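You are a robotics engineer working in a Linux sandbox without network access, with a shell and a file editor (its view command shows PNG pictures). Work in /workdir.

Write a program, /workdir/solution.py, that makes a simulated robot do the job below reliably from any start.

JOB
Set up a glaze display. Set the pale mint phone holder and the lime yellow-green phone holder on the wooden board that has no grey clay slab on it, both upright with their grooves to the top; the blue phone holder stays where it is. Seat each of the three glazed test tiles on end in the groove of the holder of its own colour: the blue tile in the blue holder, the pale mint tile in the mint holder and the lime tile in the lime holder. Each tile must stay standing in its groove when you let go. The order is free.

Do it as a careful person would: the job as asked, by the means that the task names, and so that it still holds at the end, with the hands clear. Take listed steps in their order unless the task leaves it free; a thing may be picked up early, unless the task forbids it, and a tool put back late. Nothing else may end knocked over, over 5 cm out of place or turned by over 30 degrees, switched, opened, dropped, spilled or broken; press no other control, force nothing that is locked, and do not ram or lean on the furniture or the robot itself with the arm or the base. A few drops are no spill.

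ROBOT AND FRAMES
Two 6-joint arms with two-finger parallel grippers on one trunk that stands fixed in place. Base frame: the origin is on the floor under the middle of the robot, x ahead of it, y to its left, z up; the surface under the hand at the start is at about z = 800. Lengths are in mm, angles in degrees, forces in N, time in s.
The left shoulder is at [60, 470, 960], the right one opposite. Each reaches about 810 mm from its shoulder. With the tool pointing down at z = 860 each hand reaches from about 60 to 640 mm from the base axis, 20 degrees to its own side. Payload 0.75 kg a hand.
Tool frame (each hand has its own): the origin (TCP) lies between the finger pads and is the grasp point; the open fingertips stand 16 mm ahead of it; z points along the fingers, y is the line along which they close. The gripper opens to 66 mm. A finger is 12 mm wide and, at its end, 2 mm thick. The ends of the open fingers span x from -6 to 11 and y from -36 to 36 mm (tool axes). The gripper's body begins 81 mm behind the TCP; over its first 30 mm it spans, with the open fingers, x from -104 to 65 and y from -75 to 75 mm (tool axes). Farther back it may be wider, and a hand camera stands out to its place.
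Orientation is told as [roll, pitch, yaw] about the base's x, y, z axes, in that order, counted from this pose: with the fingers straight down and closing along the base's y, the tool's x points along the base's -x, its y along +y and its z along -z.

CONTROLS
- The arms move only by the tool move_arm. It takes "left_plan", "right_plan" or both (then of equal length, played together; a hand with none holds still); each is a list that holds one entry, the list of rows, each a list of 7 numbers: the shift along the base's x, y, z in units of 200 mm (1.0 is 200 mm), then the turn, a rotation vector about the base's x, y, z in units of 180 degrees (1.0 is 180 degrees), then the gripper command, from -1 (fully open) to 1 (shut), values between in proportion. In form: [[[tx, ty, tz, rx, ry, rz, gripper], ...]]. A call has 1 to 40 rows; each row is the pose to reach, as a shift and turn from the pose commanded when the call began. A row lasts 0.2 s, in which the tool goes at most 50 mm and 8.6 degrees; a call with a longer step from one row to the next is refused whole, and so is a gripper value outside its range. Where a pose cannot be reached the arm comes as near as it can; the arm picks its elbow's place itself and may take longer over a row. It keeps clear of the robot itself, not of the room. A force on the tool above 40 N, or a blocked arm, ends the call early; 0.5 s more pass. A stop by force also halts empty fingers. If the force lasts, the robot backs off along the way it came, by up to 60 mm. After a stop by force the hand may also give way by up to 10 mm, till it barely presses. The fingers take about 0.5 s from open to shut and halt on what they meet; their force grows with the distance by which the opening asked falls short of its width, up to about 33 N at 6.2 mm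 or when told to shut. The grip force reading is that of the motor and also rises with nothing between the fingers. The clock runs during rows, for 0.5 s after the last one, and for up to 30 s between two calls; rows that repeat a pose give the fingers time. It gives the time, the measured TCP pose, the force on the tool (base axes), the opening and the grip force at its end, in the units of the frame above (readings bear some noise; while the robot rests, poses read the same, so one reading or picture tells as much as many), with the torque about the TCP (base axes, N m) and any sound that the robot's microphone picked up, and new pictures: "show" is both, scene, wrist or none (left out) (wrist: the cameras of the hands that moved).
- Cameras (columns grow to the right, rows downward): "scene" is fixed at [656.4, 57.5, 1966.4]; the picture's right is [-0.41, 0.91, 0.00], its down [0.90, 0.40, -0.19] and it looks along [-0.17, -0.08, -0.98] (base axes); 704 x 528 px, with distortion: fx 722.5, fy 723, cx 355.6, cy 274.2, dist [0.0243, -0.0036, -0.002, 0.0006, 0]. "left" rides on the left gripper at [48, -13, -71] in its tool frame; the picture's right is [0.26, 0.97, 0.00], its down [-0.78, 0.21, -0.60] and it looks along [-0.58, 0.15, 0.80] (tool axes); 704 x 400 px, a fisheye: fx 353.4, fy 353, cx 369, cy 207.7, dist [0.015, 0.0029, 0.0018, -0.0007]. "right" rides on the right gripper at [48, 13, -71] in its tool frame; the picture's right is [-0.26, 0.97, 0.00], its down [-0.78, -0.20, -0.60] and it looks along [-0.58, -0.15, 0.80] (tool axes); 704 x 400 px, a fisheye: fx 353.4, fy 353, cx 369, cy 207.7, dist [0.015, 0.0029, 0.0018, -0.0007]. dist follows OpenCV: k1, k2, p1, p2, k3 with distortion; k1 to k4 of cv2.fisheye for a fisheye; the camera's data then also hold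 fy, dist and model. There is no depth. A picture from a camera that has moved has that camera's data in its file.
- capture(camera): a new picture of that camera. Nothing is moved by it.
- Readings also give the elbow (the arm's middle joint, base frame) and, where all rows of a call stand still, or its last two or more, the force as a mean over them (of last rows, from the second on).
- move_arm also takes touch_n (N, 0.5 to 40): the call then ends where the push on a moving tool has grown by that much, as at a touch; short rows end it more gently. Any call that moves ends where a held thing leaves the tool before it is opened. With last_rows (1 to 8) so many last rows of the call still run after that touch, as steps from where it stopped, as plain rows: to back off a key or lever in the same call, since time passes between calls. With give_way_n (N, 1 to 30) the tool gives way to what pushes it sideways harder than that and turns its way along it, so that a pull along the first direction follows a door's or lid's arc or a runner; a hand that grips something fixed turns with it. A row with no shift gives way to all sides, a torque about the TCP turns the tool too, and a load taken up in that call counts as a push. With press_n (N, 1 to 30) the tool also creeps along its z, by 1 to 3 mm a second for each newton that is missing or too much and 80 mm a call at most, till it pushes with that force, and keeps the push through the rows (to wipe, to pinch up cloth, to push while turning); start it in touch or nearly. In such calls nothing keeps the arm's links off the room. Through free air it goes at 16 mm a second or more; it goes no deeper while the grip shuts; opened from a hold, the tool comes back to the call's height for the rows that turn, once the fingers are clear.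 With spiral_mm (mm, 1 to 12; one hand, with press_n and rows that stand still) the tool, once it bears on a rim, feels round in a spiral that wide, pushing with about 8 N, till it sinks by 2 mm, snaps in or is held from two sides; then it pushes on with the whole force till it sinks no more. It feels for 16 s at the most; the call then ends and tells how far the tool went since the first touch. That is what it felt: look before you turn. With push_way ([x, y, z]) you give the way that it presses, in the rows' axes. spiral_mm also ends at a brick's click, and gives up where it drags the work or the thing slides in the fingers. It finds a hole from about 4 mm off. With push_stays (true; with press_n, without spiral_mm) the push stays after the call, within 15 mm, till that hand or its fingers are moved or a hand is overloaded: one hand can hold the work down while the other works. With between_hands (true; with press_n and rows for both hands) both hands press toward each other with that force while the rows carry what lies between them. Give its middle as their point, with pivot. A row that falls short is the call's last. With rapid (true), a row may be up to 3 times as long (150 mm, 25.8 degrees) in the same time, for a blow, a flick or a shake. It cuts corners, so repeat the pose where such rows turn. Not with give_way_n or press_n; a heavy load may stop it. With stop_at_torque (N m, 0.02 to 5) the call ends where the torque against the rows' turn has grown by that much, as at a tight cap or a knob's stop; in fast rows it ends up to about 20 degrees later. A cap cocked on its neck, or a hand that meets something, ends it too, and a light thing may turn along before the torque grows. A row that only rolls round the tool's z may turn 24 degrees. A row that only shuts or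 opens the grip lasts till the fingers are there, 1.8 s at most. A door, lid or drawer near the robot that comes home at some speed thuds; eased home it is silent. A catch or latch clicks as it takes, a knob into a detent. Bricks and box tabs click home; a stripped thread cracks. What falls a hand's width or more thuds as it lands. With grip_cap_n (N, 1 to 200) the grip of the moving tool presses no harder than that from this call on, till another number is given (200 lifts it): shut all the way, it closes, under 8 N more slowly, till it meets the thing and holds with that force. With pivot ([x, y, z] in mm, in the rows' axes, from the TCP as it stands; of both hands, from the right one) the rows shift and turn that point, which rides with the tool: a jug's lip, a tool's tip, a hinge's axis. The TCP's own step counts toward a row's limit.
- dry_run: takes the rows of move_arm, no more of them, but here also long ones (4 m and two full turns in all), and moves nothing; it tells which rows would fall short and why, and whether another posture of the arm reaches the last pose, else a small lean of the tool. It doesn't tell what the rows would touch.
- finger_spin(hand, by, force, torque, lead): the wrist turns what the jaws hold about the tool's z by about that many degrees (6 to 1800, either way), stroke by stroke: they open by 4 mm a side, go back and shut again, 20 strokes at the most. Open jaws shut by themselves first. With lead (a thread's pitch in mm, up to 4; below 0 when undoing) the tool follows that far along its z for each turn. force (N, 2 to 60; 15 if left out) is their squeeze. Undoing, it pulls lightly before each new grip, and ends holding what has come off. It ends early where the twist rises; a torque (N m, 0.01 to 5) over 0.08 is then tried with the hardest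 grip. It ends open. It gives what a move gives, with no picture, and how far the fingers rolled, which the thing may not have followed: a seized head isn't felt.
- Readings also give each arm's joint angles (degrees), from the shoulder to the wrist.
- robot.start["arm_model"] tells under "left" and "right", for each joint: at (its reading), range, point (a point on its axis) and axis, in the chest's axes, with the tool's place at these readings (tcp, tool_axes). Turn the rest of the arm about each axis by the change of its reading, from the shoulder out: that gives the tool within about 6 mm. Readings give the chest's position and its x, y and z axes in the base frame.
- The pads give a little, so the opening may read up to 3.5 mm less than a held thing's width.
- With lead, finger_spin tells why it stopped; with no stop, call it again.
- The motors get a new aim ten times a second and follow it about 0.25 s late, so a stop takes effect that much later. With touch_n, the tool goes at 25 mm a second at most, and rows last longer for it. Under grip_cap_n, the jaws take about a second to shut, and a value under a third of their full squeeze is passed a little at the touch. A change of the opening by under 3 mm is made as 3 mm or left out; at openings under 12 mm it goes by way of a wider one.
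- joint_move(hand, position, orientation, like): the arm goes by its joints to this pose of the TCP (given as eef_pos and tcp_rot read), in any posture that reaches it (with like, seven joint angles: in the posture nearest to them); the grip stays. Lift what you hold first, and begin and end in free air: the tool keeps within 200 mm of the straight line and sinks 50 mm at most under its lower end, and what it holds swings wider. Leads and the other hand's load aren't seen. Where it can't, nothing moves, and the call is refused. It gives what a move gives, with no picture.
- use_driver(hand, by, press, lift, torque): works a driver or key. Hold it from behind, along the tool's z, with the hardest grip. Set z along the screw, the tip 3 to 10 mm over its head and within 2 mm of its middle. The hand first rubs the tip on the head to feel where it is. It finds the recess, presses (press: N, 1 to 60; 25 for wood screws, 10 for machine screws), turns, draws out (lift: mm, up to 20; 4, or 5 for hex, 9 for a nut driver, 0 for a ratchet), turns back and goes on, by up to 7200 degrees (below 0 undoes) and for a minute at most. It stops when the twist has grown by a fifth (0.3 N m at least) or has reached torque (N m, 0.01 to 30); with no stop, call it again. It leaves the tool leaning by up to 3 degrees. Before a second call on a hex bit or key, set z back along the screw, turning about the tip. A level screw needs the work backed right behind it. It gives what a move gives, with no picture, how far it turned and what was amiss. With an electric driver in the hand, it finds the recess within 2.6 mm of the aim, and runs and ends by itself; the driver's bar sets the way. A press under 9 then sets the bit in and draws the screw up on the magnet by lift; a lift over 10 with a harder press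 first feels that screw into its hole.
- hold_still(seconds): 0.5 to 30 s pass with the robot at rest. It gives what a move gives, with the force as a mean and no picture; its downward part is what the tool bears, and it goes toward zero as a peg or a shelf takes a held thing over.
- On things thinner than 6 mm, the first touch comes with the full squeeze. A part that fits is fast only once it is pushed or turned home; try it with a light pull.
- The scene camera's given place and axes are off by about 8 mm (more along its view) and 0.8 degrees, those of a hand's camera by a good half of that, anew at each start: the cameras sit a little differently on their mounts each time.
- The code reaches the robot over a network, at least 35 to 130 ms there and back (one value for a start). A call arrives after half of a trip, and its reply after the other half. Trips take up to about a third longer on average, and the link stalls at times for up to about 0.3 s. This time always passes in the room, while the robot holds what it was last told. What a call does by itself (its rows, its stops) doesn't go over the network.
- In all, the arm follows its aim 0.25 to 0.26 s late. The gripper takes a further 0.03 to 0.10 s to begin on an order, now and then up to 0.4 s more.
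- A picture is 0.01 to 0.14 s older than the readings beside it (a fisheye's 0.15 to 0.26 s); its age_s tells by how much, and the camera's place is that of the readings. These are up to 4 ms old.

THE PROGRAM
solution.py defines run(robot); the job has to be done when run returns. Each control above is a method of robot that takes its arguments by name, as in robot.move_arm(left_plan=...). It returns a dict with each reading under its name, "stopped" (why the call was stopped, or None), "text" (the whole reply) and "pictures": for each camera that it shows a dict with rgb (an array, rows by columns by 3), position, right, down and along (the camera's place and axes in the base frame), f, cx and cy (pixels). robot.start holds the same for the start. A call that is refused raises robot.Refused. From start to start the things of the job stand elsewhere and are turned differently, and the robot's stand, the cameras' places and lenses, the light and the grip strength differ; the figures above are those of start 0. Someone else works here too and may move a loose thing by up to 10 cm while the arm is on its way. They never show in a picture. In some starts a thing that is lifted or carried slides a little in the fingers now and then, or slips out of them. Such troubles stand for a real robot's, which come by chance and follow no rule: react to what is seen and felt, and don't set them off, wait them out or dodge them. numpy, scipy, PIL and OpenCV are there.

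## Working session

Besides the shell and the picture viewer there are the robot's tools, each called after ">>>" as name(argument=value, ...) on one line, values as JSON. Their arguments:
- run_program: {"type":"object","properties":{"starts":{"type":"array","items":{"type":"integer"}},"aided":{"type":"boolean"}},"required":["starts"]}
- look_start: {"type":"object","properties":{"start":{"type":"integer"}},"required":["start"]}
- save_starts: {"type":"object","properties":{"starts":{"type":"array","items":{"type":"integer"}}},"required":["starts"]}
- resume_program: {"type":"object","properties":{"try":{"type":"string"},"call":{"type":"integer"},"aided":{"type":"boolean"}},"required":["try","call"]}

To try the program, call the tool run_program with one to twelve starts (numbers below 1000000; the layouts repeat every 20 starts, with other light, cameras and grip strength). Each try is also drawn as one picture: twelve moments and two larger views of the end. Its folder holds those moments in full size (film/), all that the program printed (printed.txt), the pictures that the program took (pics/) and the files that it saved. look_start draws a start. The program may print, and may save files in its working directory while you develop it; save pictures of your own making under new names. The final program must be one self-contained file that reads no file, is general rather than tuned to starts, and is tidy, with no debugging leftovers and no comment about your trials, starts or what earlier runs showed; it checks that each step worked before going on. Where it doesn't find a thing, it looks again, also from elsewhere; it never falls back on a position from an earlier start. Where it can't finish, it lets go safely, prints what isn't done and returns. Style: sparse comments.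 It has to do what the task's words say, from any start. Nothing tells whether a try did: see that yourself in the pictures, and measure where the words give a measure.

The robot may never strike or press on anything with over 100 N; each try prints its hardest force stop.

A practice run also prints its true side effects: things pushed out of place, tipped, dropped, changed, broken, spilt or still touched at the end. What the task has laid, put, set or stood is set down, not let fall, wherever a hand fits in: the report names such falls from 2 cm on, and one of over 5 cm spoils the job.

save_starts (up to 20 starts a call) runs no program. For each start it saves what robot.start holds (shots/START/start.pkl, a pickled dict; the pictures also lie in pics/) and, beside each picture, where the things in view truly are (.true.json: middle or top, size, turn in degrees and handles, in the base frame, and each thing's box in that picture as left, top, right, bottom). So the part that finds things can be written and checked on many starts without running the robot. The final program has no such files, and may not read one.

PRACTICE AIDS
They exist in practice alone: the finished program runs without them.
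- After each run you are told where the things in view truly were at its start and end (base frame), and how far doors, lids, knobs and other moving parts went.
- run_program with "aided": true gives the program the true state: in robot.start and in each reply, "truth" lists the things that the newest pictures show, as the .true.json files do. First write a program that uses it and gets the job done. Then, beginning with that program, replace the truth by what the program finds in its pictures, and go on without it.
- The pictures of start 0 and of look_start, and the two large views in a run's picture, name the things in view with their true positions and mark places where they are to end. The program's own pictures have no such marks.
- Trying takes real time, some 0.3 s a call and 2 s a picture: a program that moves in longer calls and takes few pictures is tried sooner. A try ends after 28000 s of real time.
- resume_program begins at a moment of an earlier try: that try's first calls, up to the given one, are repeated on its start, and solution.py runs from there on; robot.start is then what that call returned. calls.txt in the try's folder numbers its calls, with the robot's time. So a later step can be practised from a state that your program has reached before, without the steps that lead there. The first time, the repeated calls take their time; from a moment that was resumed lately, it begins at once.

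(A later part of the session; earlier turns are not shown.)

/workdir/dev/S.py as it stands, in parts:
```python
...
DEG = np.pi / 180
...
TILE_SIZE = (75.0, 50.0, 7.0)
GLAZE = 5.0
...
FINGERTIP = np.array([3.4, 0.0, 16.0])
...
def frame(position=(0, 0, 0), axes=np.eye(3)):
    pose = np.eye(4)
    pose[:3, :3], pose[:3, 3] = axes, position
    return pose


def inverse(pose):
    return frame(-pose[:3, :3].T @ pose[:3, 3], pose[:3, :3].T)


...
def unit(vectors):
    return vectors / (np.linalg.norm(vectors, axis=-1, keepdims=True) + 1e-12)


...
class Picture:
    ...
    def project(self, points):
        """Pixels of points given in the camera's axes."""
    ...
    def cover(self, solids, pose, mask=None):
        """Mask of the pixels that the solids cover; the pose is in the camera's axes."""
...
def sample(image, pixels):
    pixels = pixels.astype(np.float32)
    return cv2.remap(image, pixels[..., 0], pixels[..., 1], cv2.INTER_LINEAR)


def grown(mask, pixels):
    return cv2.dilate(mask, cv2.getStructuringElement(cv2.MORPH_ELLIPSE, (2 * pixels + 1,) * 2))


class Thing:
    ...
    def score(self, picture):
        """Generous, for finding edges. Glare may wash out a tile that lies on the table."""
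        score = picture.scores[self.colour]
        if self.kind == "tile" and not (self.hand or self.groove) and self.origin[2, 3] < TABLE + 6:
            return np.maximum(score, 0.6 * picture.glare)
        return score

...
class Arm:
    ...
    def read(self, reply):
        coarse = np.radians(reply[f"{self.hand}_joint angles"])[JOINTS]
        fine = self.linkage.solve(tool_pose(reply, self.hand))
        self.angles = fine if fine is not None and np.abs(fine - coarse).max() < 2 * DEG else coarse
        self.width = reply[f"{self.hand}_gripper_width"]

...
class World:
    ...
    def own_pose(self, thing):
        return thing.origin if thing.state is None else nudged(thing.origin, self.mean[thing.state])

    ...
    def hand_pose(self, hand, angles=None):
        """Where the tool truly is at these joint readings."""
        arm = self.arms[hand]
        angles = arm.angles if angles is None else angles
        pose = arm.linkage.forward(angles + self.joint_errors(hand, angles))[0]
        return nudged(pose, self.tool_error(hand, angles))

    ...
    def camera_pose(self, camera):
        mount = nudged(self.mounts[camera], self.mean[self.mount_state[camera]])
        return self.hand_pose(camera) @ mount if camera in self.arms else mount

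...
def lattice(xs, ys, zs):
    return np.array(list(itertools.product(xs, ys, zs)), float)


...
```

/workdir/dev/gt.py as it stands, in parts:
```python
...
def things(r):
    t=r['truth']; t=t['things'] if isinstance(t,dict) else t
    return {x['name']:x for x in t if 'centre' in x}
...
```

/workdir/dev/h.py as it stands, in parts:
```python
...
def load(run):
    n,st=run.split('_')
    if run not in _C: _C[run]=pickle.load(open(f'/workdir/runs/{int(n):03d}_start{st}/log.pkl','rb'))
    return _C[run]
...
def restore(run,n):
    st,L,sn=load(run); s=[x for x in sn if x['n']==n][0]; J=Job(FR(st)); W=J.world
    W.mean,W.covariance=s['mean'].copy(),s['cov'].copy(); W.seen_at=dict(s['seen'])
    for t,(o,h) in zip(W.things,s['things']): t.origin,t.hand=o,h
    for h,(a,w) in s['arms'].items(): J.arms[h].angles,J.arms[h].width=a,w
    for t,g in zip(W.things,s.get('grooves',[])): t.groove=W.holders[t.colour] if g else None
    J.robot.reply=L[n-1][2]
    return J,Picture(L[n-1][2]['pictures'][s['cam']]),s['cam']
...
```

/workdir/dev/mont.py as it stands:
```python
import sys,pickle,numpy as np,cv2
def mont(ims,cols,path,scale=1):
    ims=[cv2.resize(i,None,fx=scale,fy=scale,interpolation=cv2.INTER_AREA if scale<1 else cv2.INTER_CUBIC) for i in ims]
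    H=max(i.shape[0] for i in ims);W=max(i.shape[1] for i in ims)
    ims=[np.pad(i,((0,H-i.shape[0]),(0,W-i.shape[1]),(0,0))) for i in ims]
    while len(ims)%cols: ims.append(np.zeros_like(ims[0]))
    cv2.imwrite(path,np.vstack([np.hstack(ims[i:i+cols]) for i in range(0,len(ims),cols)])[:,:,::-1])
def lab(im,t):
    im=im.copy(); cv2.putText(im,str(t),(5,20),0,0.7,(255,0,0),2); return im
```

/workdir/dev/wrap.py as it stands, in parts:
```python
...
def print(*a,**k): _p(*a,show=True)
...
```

View /workdir/view/a.png

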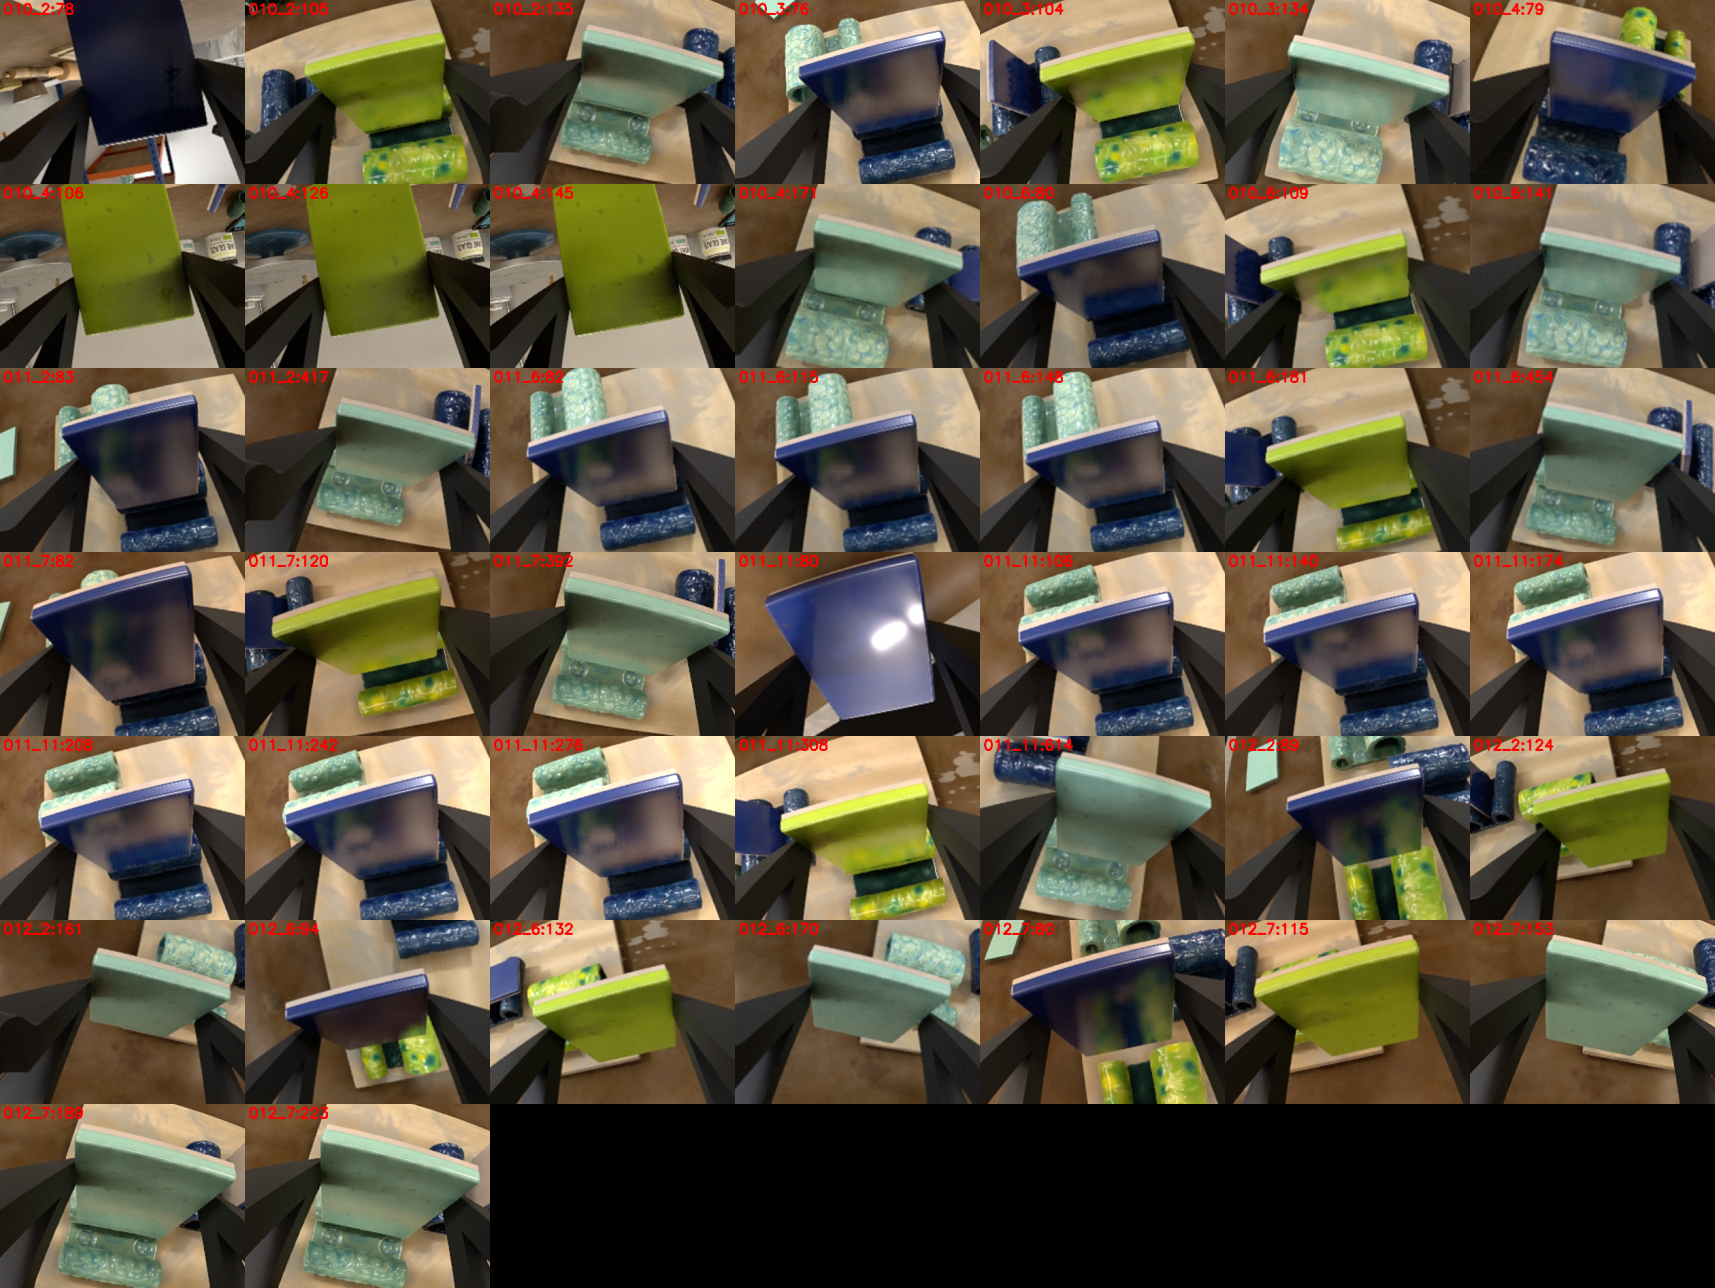

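```bash
cd /workdir/dev; cat > k2.py <<'E'
from h import *
def tile_marks():
    length, width, half = np.array(TILE_SIZE) / 2
    edges, faces = [], []
    for normal, out, along, reach in ((X, length, Y, width), (-X, length, Y, width), (Y, width, X, length), (-Y, width, X, length)):
        for s in np.linspace(-0.92, 0.92, 11) * reach:
            rim = normal * out + along * s
            edges += [(rim + Z * z, normal, other, along) for z, other in ((half, Z), (half - GLAZE, normal), (-half, -Z))]
            faces += [(rim + Z * (half - GLAZE / 2), normal, normal, (1, 1, 0))]
        side = np.cross(Z, normal)
        edges += [(normal * out + side * reach + Z * z, normal, side, Z) for z in (0, 2)]
    for x, y in itertools.product(np.linspace(-.9, .9, 7) * length, np.linspace(-.85, .85, 4) * width):
        faces += [((x, y, half), Z, Z, (1, 0.3, 0))]
    return np.array(edges, float), np.array(faces, float)
EDGES, FACES = tile_marks()
def grain(pic, s1=1.3, s2=3, eps=0.0015):
    logs = np.log(pic.rgb + 20)
    dx, dy = (cv2.Sobel(logs, -1, *order) / 8 for order in ((1, 0), (0, 1)))
    xx, yy, xy = ((a * b).sum(2) for a, b in ((dx, dx), (dy, dy), (dx, dy)))
    return cv2.GaussianBlur(np.dstack([yy - xx, -2 * xy]), (0, 0), s1) / (cv2.GaussianBlur(xx + yy, (0, 0), s2) + eps)[..., None]
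def evidence(pic, G, score, vis, poses, parts=False):
    R, t = poses[:, :3, :3], poses[:, None, :3, 3]
    eye = -t @ R
    out = []
    for marks in (EDGES, FACES):
        rays = eye - marks[:, 0]
        shown = np.maximum((rays * marks[:, 1]).sum(2), (rays * marks[:, 2]).sum(2)) > 0
        use = shown.any(0); marks = marks[use]; shown = shown[:, use]
        pts = marks[:, 0] @ R.transpose(0, 2, 1) + t
        px = pic.project(pts)
        shown = shown * sample(vis, px)
        if not out:
            d = unit(pic.project(pts + 0.1 * marks[:, 3] @ R.transpose(0, 2, 1)) - px)
            g = sample(G, px)
            val = np.clip(g[..., 0] * (d[..., 0] ** 2 - d[..., 1] ** 2) + g[..., 1] * 2 * d[..., 0] * d[..., 1], 0, 1) - 0.3
        else:
            val = 0.4 * np.clip(sample(score, px), -marks[:, 3, 1], 1)
        out.append(((val * shown).sum(1), shown.sum(1)))
    return out if parts else out[0][0] + out[1][0]
def slid(own, prm):
    prm = np.asarray(prm, float)
    M = np.tile(np.eye(4), (len(prm), 1, 1))
    M[:, :3, :3] = Rotation.from_rotvec(prm[:, 2:] * Y * DEG).as_matrix()
    M[:, :3, 3] = FINGERTIP + (M[:, :3, :3] @ (prm[:, :1] * X + prm[:, 1:2] * Z - FINGERTIP)[..., None])[..., 0]
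    return M @ own
def locate(J, pic, cam, tile, own):
    W = J.world; G = grain(pic); vis = np.zeros(pic.size, np.uint8)
    view = inverse(W.camera_pose(cam)) @ W.hand_pose(cam)
    for side, solids in W.fingers.items(): pic.cover(solids, view @ frame(Y * side * J.arms[cam].width / 2), vis)
    vis = (grown(vis, 3) == 0).astype(np.float32); score = tile.score(pic).astype(np.float32)
    prm = lattice(np.arange(-12, 13, 1.5), np.arange(-8, 21, 2), np.arange(-33, 34, 3))
    for st in (0.5, 0.17, None):
        m = evidence(pic, G, score, vis, view @ slid(own, prm))
        if st: prm = (prm[np.argsort(-m)[:12 if st == .5 else 4], None] + lattice(*[np.arange(-2, 3)] * 3) * (1.5, 2, 3) * np.array(st) / 1.5).reshape(-1, 3)
    b = prm[m.argmax()]
    e = evidence(pic, G, score, vis, view @ slid(own, [b, (0, 0, 0)]), True)
    return b, slid(own, [b])[0], e
if __name__ == '__main__':
    items = pickle.load(open('held.pkl', 'rb')); ims = []
    for k, v in itertools.groupby(items, key=lambda x: (x[0], x[2], x[3])):
        v = list(v); out = []; own = None; t0 = time.time()
        for r, n, t, ep in v:
            J, pic, cam = restore(r, n); tile = J.world.things[t]
            if own is None: own = J.world.own_pose(tile)
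            b, p, e = locate(J, pic, cam, tile, own)
            out.append('%d:%.1f,%.1f,%.0f e%.2f c%.2f' % (n, *b, e[0][0][0] / e[0][1][0] + .3, e[1][0][0] / e[1][1][0] / .4))
        print(k[:2], ' | '.join(out), '%.1fs' % ((time.time() - t0) / len(v)))
E
python k2.py
```

```text
('010_2', 4) 75:-0.3,3.8,-14 e0.63 c1.00 | 78:2.5,-2.4,-14 e0.73 c0.88 0.3s
('010_2', 5) 101:0.2,-0.7,0 e0.82 c1.00 | 105:-0.2,-0.2,-1 e0.79 c1.00 | 107:0.2,-0.5,-1 e0.81 c1.00 | 109:0.0,-0.9,-1 e0.82 c1.00 | 113:0.2,-0.4,-0 e0.80 c1.00 0.3s
('010_2', 6) 132:4.5,-3.3,2 e0.87 c1.00 | 135:-2.7,21.6,28 e0.92 c1.00 | 138:-2.7,21.6,28 e0.92 c1.00 | 140:-0.2,18.9,27 e0.89 c1.00 | 145:-2.8,21.8,27 e0.90 c1.00 0.3s
('010_3', 4) 74:2.0,-1.3,0 e0.91 c0.94 | 76:6.3,14.7,34 e0.79 c0.86 | 79:2.5,-1.6,-0 e0.95 c0.48 | 82:6.7,14.5,34 e0.85 c0.87 | 86:2.0,-0.7,-1 e0.90 c0.87 0.3s
('010_3', 5) 101:2.8,-1.3,-0 e0.89 c0.98 | 104:-2.8,21.1,25 e0.94 c1.00 | 106:2.3,15.5,25 e0.92 c1.00 | 109:1.7,16.2,25 e0.94 c1.00 | 114:-2.8,21.1,25 e0.94 c1.00 0.3s
('010_3', 6) 131:-3.2,18.4,22 e0.77 c0.98 | 134:-3.8,18.9,22 e0.93 c1.00 | 136:-3.3,18.2,22 e0.93 c1.00 | 138:2.5,12.0,22 e0.93 c1.00 | 143:2.5,12.0,22 e0.94 c1.00 0.3s
('010_4', 4) 76:2.0,-1.5,0 e0.94 c1.00 | 79:2.3,-1.8,0 e0.87 c0.80 | 82:2.0,-1.3,-0 e0.87 c0.89 | 84:2.3,-1.5,0 e0.87 c0.97 | 88:1.7,0.4,0 e0.76 c1.00 0.3s
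('010_4', 5) 104:3.0,-3.8,-8 e0.86 c0.89 | 106:2.8,-2.4,-7 e0.86 c0.96 0.3s
('010_4', 5) 124:2.8,-4.0,-8 e0.87 c0.88 | 126:2.8,-2.9,-7 e0.85 c0.95 0.3s
('010_4', 5) 143:2.8,-4.0,-8 e0.87 c0.87 | 145:1.3,-0.2,-7 e0.90 c0.99 | 147:1.5,-0.4,-7 e0.89 c0.99 | 149:-0.3,2.2,-7 e0.89 c0.98 | 152:-2.3,6.4,-17 e0.84 c0.98 0.3s
('010_4', 6) 168:4.2,16.0,27 e0.80 c0.98 | 171:-3.8,21.3,25 e0.90 c1.00 | 173:0.5,16.9,26 e0.91 c1.00 | 176:-4.2,16.9,24 e0.92 c1.00 | 179:-4.2,16.9,24 e0.92 c1.00 0.3s
('010_6', 4) 78:2.0,-1.6,0 e0.95 c0.95 | 80:6.8,12.7,32 e0.76 c0.96 | 83:1.3,0.4,3 e0.93 c0.70 | 85:1.3,0.4,3 e0.88 c0.90 | 90:-4.3,19.8,32 e0.95 c1.00 0.3s
('010_6', 5) 106:-4.8,20.9,23 e0.92 c0.93 | 109:0.3,14.9,22 e0.92 c1.00 | 111:0.7,14.4,22 e0.91 c1.00 | 114:2.5,12.7,22 e0.96 c1.00 | 119:3.2,12.0,22 e0.97 c1.00 0.3s
('010_6', 6) 137:2.5,-1.8,-1 e0.85 c0.75 | 141:-9.2,19.8,23 e0.92 c1.00 | 145:-6.3,16.9,23 e0.93 c1.00 | 147:-6.3,16.9,23 e0.93 c1.00 | 150:-6.3,16.9,23 e0.93 c1.00 0.3s
('011_2', 4) 80:-0.2,0.0,0 e0.92 c1.00 | 83:-0.5,1.3,-0 e0.86 c0.46 | 85:-0.5,1.3,0 e0.85 c0.66 | 87:-0.5,1.3,-1 e0.87 c0.90 | 92:-0.5,1.1,-1 e0.86 c0.95 0.3s
('011_2', 6) 414:0.0,-0.4,1 e0.87 c1.00 | 417:-1.8,17.6,27 e0.91 c1.00 | 420:-5.8,21.6,27 e0.91 c1.00 | 422:-3.8,19.6,27 e0.88 c1.00 | 427:-4.7,20.4,27 e0.88 c1.00 0.3s
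('011_6', 4) 78:0.8,-0.2,0 e0.84 c0.81 | 82:-3.7,20.4,33 e0.87 c0.99 0.4s
('011_6', 4) 112:0.3,-0.7,0 e0.85 c0.79 | 115:-5.3,19.8,33 e0.89 c0.98 0.3s
('011_6', 4) 145:0.2,-0.2,0 e0.87 c0.81 | 148:-11.2,20.7,31 e0.92 c0.99 | 152:-10.7,20.4,31 e0.94 c0.99 | 154:-8.8,19.1,31 e0.93 c0.99 | 159:-11.3,20.9,31 e0.95 c0.99 0.3s
('011_6', 5) 178:0.3,-0.2,0 e0.95 c0.83 | 181:-6.8,20.2,32 e0.90 c1.00 | 184:0.3,-0.4,1 e0.88 c1.00 | 186:0.5,-0.7,1 e0.95 c0.97 | 191:0.7,-0.9,1 e0.92 c1.00 0.3s
('011_6', 6) 451:-2.2,19.3,34 e0.77 c0.99 | 454:-6.7,20.2,33 e0.89 c1.00 | 458:-7.2,20.7,33 e0.89 c1.00 | 460:-7.2,20.7,33 e0.90 c1.00 | 465:-4.7,18.9,33 e0.89 c1.00 0.3s
('011_7', 4) 79:-0.3,0.0,-0 e0.87 c0.96 | 82:-0.5,0.9,-1 e0.89 c0.37 | 84:-0.5,1.1,-1 e0.83 c0.61 | 87:-0.3,0.7,-0 e0.86 c0.79 | 92:-0.3,0.7,-1 e0.80 c0.87 0.3s
('011_7', 5) 117:-4.7,21.3,28 e0.89 c0.83 | 120:-3.0,18.7,27 e0.87 c1.00 | 122:-3.2,18.9,27 e0.92 c1.00 | 124:-4.3,20.2,27 e0.94 c1.00 | 129:-1.8,17.5,27 e0.94 c1.00 0.3s
('011_7', 6) 389:0.2,-0.4,0 e0.88 c1.00 | 392:-2.0,18.0,28 e0.92 c1.00 | 395:-4.8,20.9,28 e0.92 c1.00 | 397:-1.7,17.8,28 e0.88 c1.00 | 402:-3.7,20.0,28 e0.89 c1.00 0.3s
('011_11', 4) 78:0.2,0.2,0 e0.96 c0.79 | 80:0.0,0.4,0 e0.95 c0.68 0.4s
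('011_11', 4) 102:-1.2,18.9,34 e0.73 c0.99 | 106:-7.2,20.7,33 e0.85 c0.98 0.3s
('011_11', 4) 136:0.2,17.8,34 e0.74 c1.00 | 140:-6.5,19.8,33 e0.84 c0.99 0.3s
('011_11', 4) 170:3.3,16.4,35 e0.73 c0.99 | 174:5.3,14.4,34 e0.79 c0.92 0.3s
('011_11', 4) 204:3.7,14.7,34 e0.74 c0.98 | 208:-7.2,19.3,33 e0.84 c1.00 0.3s
('011_11', 4) 238:-1.7,19.1,35 e0.73 c0.98 | 242:5.2,13.8,34 e0.78 c0.94 0.3s
('011_11', 4) 272:0.8,17.8,35 e0.73 c1.00 | 276:6.3,13.1,34 e0.75 c0.93 | 278:5.3,13.8,34 e0.78 c0.94 | 281:4.8,14.2,34 e0.82 c0.91 | 286:4.3,14.9,34 e0.80 c0.95 0.3s
('011_11', 5) 305:0.0,0.2,-0 e0.96 c0.83 | 308:-8.2,17.5,31 e0.92 c1.00 | 310:-11.2,20.0,31 e0.93 c1.00 | 312:-9.2,18.4,31 e0.94 c1.00 | 317:-9.7,18.9,31 e0.94 c1.00 0.3s
('011_11', 6) 611:0.7,-1.1,1 e0.82 c1.00 | 614:0.5,-0.7,0 e0.80 c0.91 | 617:0.5,-0.7,0 e0.84 c0.95 | 619:0.5,-0.5,0 e0.78 c0.98 | 624:0.3,-0.4,0 e0.79 c1.00 0.3s
('012_2', 4) 86:0.2,0.4,0 e0.93 c0.84 | 89:3.7,15.1,34 e0.83 c0.97 | 91:-0.3,0.4,-2 e0.86 c0.53 | 94:-0.3,1.6,-0 e0.90 c0.55 | 96:4.3,14.7,34 e0.82 c0.94 | 101:-0.3,1.1,-1 e0.89 c0.93 0.3s
('012_2', 5) 120:-1.2,-0.7,1 e0.82 c1.00 | 124:-7.3,19.6,34 e0.92 c1.00 | 126:-7.0,19.3,34 e0.93 c1.00 | 128:-8.3,20.2,34 e0.92 c1.00 | 131:-8.7,20.4,34 e0.92 c1.00 | 136:-8.3,20.2,34 e0.92 c1.00 0.3s
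('012_2', 6) 158:1.3,-0.9,1 e0.86 c1.00 | 161:-2.2,18.9,27 e0.89 c1.00 | 163:-0.5,17.3,27 e0.92 c1.00 | 165:-0.5,17.3,27 e0.92 c1.00 | 167:-1.7,18.4,27 e0.91 c1.00 | 172:-1.2,18.0,27 e0.92 c1.00 0.3s
('012_6', 4) 90:-1.3,13.6,22 e0.86 c0.86 | 94:-0.7,13.1,22 e0.96 c1.00 | 96:-1.2,13.8,22 e0.95 c0.99 | 99:-1.2,13.8,22 e0.95 c1.00 | 101:-4.0,16.7,22 e0.94 c1.00 | 105:-3.5,19.8,24 e0.93 c1.00 0.3s
('012_6', 5) 129:-0.5,0.4,0 e0.95 c0.84 | 132:-8.5,20.7,31 e0.93 c1.00 | 134:-8.7,20.9,31 e0.88 c1.00 | 137:-8.5,20.7,31 e0.87 c1.00 | 140:-8.7,20.9,31 e0.93 c1.00 | 145:-8.3,20.7,31 e0.93 c1.00 0.3s
('012_6', 6) 167:-0.2,2.0,2 e0.77 c0.93 | 170:2.3,16.0,32 e0.80 c1.00 | 172:3.2,15.6,32 e0.78 c1.00 | 176:2.8,15.8,32 e0.78 c1.00 | 180:3.2,15.3,32 e0.77 c1.00 | 185:-0.7,2.4,7 e0.67 c1.00 0.3s
('012_7', 4) 77:-0.5,0.4,-0 e0.85 c0.76 | 80:-0.8,1.3,-1 e0.87 c0.46 | 82:-0.8,1.3,-1 e0.88 c0.39 | 84:-1.0,1.5,-1 e0.87 c0.50 | 87:-0.7,1.1,-1 e0.88 c0.76 | 92:-0.5,0.4,-1 e0.84 c0.84 0.3s
('012_7', 5) 112:0.0,0.2,0 e0.96 c0.85 | 115:0.2,-0.2,0 e0.94 c1.00 | 117:0.2,-0.4,0 e0.81 c1.00 | 121:0.2,-0.4,0 e0.93 c1.00 | 123:0.3,-0.2,0 e0.90 c1.00 | 128:0.3,-0.2,0 e0.82 c1.00 0.3s
('012_7', 6) 150:0.0,-0.2,1 e0.85 c1.00 | 153:0.2,0.0,0 e0.87 c1.00 | 155:-0.5,0.7,-1 e0.79 c0.92 | 157:0.2,0.2,0 e0.83 c0.97 | 159:0.2,0.0,0 e0.81 c0.98 | 164:0.2,0.0,0 e0.79 c1.00 0.3s
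('012_7', 6) 187:-0.3,0.9,2 e0.81 c0.99 | 189:-1.0,1.8,1 e0.83 c0.87 | 191:-0.5,1.1,2 e0.82 c0.88 | 193:-0.7,1.6,2 e0.80 c0.97 | 198:-0.2,0.5,2 e0.79 c1.00 0.3s
('012_7', 6) 221:0.0,0.2,2 e0.86 c1.00 | 223:0.2,0.0,2 e0.85 c0.82 | 225:0.0,0.2,2 e0.87 c0.86 | 227:0.0,0.2,2 e0.82 c0.92 | 232:0.2,0.0,2 e0.80 c0.97 0.3s
```

```bash
cd /workdir/dev; python - <<'E'
s=open('k2.py').read()
s=s.replace("rays = eye - marks[:, 0]","rays = unit(eye - marks[:, 0])")
s=s.replace("shown = np.maximum((rays * marks[:, 1]).sum(2), (rays * marks[:, 2]).sum(2)) > 0","shown = np.clip(np.maximum((rays * marks[:, 1]).sum(2), (rays * marks[:, 2]).sum(2)) / 0.2, 0, 1)")
s=s.replace("out.append('%d:%.1f,%.1f,%.0f e%.2f c%.2f' % (n, *b, e[0][0][0] / e[0][1][0] + .3, e[1][0][0] / e[1][1][0] / .4))","out.append('%d:%.1f,%.1f,%.0f e%.0f c%.0f' % (n, *b, 100*(e[0][0][0] / e[0][1][0] + .3), 100*e[1][0][0] / e[1][1][0] / .4))")
s=s.replace("if own is None: own = J.world.own_pose(tile)","if own is None: own = restore(r,v[min(2,len(v)-1) if k[:2]!=('012_6',4) else 0][1])[0]; own=own.world.own_pose(own.world.things[t])")
open('k2.py','w').write(s)
E
python k2.py
```

```text
('010_2', 4) 75:-1.5,7.8,-26 e57 c96 | 78:0.8,-0.2,0 e100 c100 0.4s
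('010_2', 5) 101:1.7,-0.9,-0 e85 c100 | 105:1.3,-0.7,-2 e79 c100 | 107:2.2,-2.2,-1 e81 c100 | 109:1.3,-0.5,-2 e82 c100 | 113:2.2,-1.8,-1 e81 c100 0.3s
('010_2', 6) 132:2.3,-2.7,0 e87 c100 | 135:0.3,1.1,-3 e78 c68 | 138:2.3,-2.4,-0 e78 c76 | 140:2.2,-1.8,-0 e76 c98 | 145:2.3,-2.2,-0 e78 c100 0.3s
('010_3', 4) 74:2.0,-2.4,-1 e92 c95 | 76:2.0,-1.8,-1 e92 c40 | 79:2.5,-2.9,-1 e94 c48 | 82:2.3,-2.4,-1 e91 c74 | 86:1.8,-1.3,-1 e91 c87 0.3s
('010_3', 5) 101:1.2,0.2,-1 e86 c99 | 104:1.5,-0.4,-1 e87 c96 | 106:1.8,-1.1,-1 e89 c100 | 109:1.2,0.2,-2 e89 c100 | 114:1.7,-0.7,-1 e87 c100 0.3s
('010_3', 6) 131:1.3,0.0,-1 e85 c70 | 134:0.3,-2.9,-6 e76 c78 | 136:0.8,0.9,-2 e70 c97 | 138:1.2,0.5,-1 e79 c100 | 143:0.8,1.1,-2 e79 c100 0.3s
('010_4', 4) 76:1.5,-2.5,-2 e93 c100 | 79:1.8,-3.1,-3 e87 c81 | 82:1.8,-2.9,-2 e87 c89 | 84:1.8,-2.7,-2 e86 c97 | 88:1.5,-1.6,-2 e76 c100 0.3s
('010_4', 5) 104:-0.8,0.7,1 e98 c89 | 106:-2.2,5.8,-19 e64 c98 0.3s
('010_4', 5) 124:-0.7,0.5,1 e100 c90 | 126:-0.7,0.9,2 e99 c100 0.3s
('010_4', 5) 143:-0.5,0.0,5 e99 c91 | 145:4.5,-7.3,-12 e85 c91 | 147:-2.2,4.9,-16 e66 c98 | 149:0.3,-0.2,-15 e81 c95 | 152:-2.0,4.4,-15 e82 c98 0.3s
('010_4', 6) 168:2.7,-3.1,-0 e75 c96 | 171:2.2,-2.0,-1 e85 c87 | 173:2.0,-1.6,-1 e77 c95 | 176:-2.2,1.8,-1 e76 c100 | 179:-2.8,3.1,-2 e80 c100 0.3s
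('010_6', 4) 78:4.0,-3.1,-0 e94 c96 | 80:3.2,-0.7,3 e88 c65 | 83:3.3,-0.9,3 e93 c70 | 85:3.3,-1.1,3 e87 c90 | 90:3.2,-0.9,3 e85 c100 0.3s
('010_6', 5) 106:2.2,-0.9,-1 e91 c62 | 109:3.5,-3.8,0 e89 c94 | 111:2.3,-1.6,-0 e89 c97 | 114:2.5,-2.0,-1 e91 c100 | 119:4.2,-4.2,1 e86 c100 0.3s
('010_6', 6) 137:6.0,-2.5,-2 e85 c75 | 141:1.2,2.5,1 e83 c90 | 145:1.3,2.2,1 e78 c96 | 147:0.7,3.5,0 e80 c100 | 150:1.0,2.7,0 e77 c100 0.3s
('011_2', 4) 80:0.3,-0.9,1 e94 c100 | 83:0.5,-1.1,-0 e88 c42 | 85:0.3,-0.7,0 e86 c64 | 87:0.3,-0.7,0 e89 c90 | 92:0.0,0.0,-0 e86 c97 0.3s
('011_2', 6) 414:0.7,-1.8,1 e87 c100 | 417:0.7,-1.6,1 e74 c66 | 420:0.7,-1.6,1 e74 c78 | 422:0.8,-1.8,1 e75 c88 | 427:1.0,-0.2,3 e75 c100 0.3s
('011_6', 4) 78:0.5,-0.4,0 e85 c81 | 82:0.7,-0.7,0 e85 c36 0.3s
('011_6', 4) 112:0.7,-0.5,0 e82 c80 | 115:0.0,0.2,-1 e79 c45 0.3s
('011_6', 4) 145:2.7,-2.5,-2 e80 c79 | 148:0.0,-0.4,-1 e92 c43 | 152:-0.3,0.2,-1 e91 c55 | 154:-0.2,0.0,-1 e87 c84 | 159:-0.2,0.0,-1 e78 c95 0.3s
('011_6', 5) 178:0.2,0.0,0 e96 c84 | 181:0.3,-0.9,0 e90 c100 | 184:0.3,-0.5,0 e88 c100 | 186:0.3,-0.4,0 e97 c97 | 191:0.3,-0.5,0 e93 c100 0.3s
('011_6', 6) 451:0.3,-0.7,-2 e82 c100 | 454:-0.7,0.7,-1 e78 c73 | 458:0.2,-0.9,-0 e74 c91 | 460:0.0,-0.4,-0 e77 c97 | 465:1.0,-0.4,2 e73 c100 0.3s
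('011_7', 4) 79:-0.2,-0.2,0 e94 c98 | 82:0.0,-0.2,-1 e92 c38 | 84:0.3,-0.4,0 e86 c61 | 87:0.0,0.0,-0 e87 c80 | 92:0.0,0.0,-1 e83 c87 0.3s
('011_7', 5) 117:0.3,-0.4,0 e94 c75 | 120:0.5,-1.1,0 e90 c94 | 122:0.5,-1.1,1 e95 c96 | 124:0.5,-0.9,0 e97 c95 | 129:0.5,-0.9,0 e92 c98 0.3s
('011_7', 6) 389:0.3,-1.1,1 e88 c100 | 392:0.5,-1.3,1 e82 c77 | 395:0.5,-1.1,1 e76 c81 | 397:-0.2,0.2,0 e74 c93 | 402:0.8,-0.2,2 e73 c99 0.3s
('011_11', 4) 78:0.0,-0.2,-1 e97 c79 | 80:0.0,0.2,0 e96 c68 0.4s
('011_11', 4) 102:0.5,0.2,1 e92 c26 | 106:0.2,0.7,2 e85 c41 0.3s
('011_11', 4) 136:0.5,-0.4,0 e91 c26 | 140:0.5,0.5,4 e85 c48 0.3s
('011_11', 4) 170:0.3,0.5,0 e91 c28 | 174:-0.3,0.9,-1 e81 c41 0.3s
('011_11', 4) 204:0.3,0.4,0 e92 c29 | 208:0.3,0.7,4 e80 c55 0.3s
('011_11', 4) 238:0.2,0.2,-0 e93 c32 | 242:0.2,0.5,0 e84 c40 0.3s
('011_11', 4) 272:0.2,-0.9,-1 e90 c31 | 276:0.2,-0.7,-1 e83 c33 | 278:0.2,-0.5,-1 e89 c49 | 281:0.0,-0.5,-1 e88 c74 | 286:0.0,-0.2,-2 e85 c88 0.3s
('011_11', 5) 305:2.7,-2.7,-5 e93 c83 | 308:-0.5,0.2,-2 e84 c96 | 310:0.0,0.5,0 e91 c99 | 312:-0.2,0.2,0 e92 c97 | 317:0.0,0.4,-1 e88 c97 0.3s
('011_11', 6) 611:0.0,-0.4,0 e83 c100 | 614:0.0,-0.4,0 e80 c91 | 617:0.0,-0.4,0 e85 c96 | 619:-0.2,0.0,0 e78 c98 | 624:-0.2,0.0,0 e81 c100 0.3s
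('012_2', 4) 86:0.2,0.0,-0 e91 c82 | 89:-0.2,1.1,-0 e92 c49 | 91:-0.2,0.5,-1 e86 c53 | 94:0.0,0.9,-0 e90 c54 | 96:0.3,-0.7,-0 e89 c77 | 101:0.3,-0.4,-0 e90 c92 0.3s
('012_2', 5) 120:0.3,-1.1,1 e86 c100 | 124:-0.3,0.7,0 e92 c100 | 126:0.3,-0.9,0 e91 c100 | 128:0.5,-0.9,1 e92 c100 | 131:0.5,-0.9,1 e94 c100 | 136:0.5,-0.9,0 e89 c100 0.3s
('012_2', 6) 158:0.7,-1.5,1 e86 c100 | 161:-0.2,0.7,0 e86 c89 | 163:0.3,-0.7,0 e78 c66 | 165:-0.2,0.4,0 e78 c73 | 167:-0.3,0.7,-0 e75 c94 | 172:0.7,-1.3,0 e79 c100 0.3s
('012_6', 4) 90:-0.7,0.2,-0 e88 c22 | 94:-0.8,1.1,0 e88 c14 | 96:-1.0,1.3,-0 e79 c10 | 99:-1.0,1.3,-0 e77 c11 | 101:-1.0,1.3,-0 e79 c11 | 105:-0.7,0.0,-6 e86 c14 0.3s
('012_6', 5) 129:0.2,-0.2,0 e97 c83 | 132:0.7,-1.1,1 e95 c100 | 134:0.5,-0.9,1 e91 c99 | 137:0.3,-0.7,0 e88 c99 | 140:0.5,-0.9,1 e93 c100 | 145:0.5,-0.9,0 e92 c100 0.3s
('012_6', 6) 167:0.8,-1.3,-0 e80 c95 | 170:0.3,-0.9,1 e88 c84 | 172:0.3,-1.1,0 e74 c62 | 176:0.0,-0.5,0 e69 c64 | 180:0.7,-1.1,1 e73 c86 | 185:-0.2,0.2,4 e69 c100 0.3s
('012_7', 4) 77:0.3,-0.2,0 e83 c79 | 80:0.3,-0.7,0 e93 c47 | 82:0.3,-0.2,0 e87 c40 | 84:-0.2,0.5,-1 e85 c51 | 87:0.5,-0.9,0 e88 c74 | 92:0.3,-0.7,-0 e84 c85 0.3s
('012_7', 5) 112:0.0,0.0,-0 e97 c83 | 115:0.2,-0.7,0 e94 c100 | 117:0.3,-1.1,0 e83 c100 | 121:0.2,-0.7,0 e94 c100 | 123:0.2,-0.4,0 e90 c100 | 128:0.2,-0.7,0 e80 c100 0.3s
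('012_7', 6) 150:0.0,-0.7,1 e85 c100 | 153:0.2,-0.2,0 e87 c100 | 155:-0.7,0.4,-1 e80 c93 | 157:0.2,-0.2,0 e83 c97 | 159:0.2,-0.2,0 e81 c98 | 164:0.2,-0.2,0 e79 c100 0.3s
('012_7', 6) 187:0.5,-0.9,1 e83 c100 | 189:0.0,-0.4,0 e83 c89 | 191:0.3,-0.4,1 e83 c87 | 193:0.3,-0.5,1 e80 c96 | 198:0.3,-0.9,1 e81 c100 0.3s
('012_7', 6) 221:0.2,-0.2,1 e85 c100 | 223:0.2,-0.5,0 e85 c82 | 225:0.2,-0.4,0 e87 c86 | 227:0.2,-0.2,0 e82 c92 | 232:0.2,-0.5,0 e81 c97 0.3s
```

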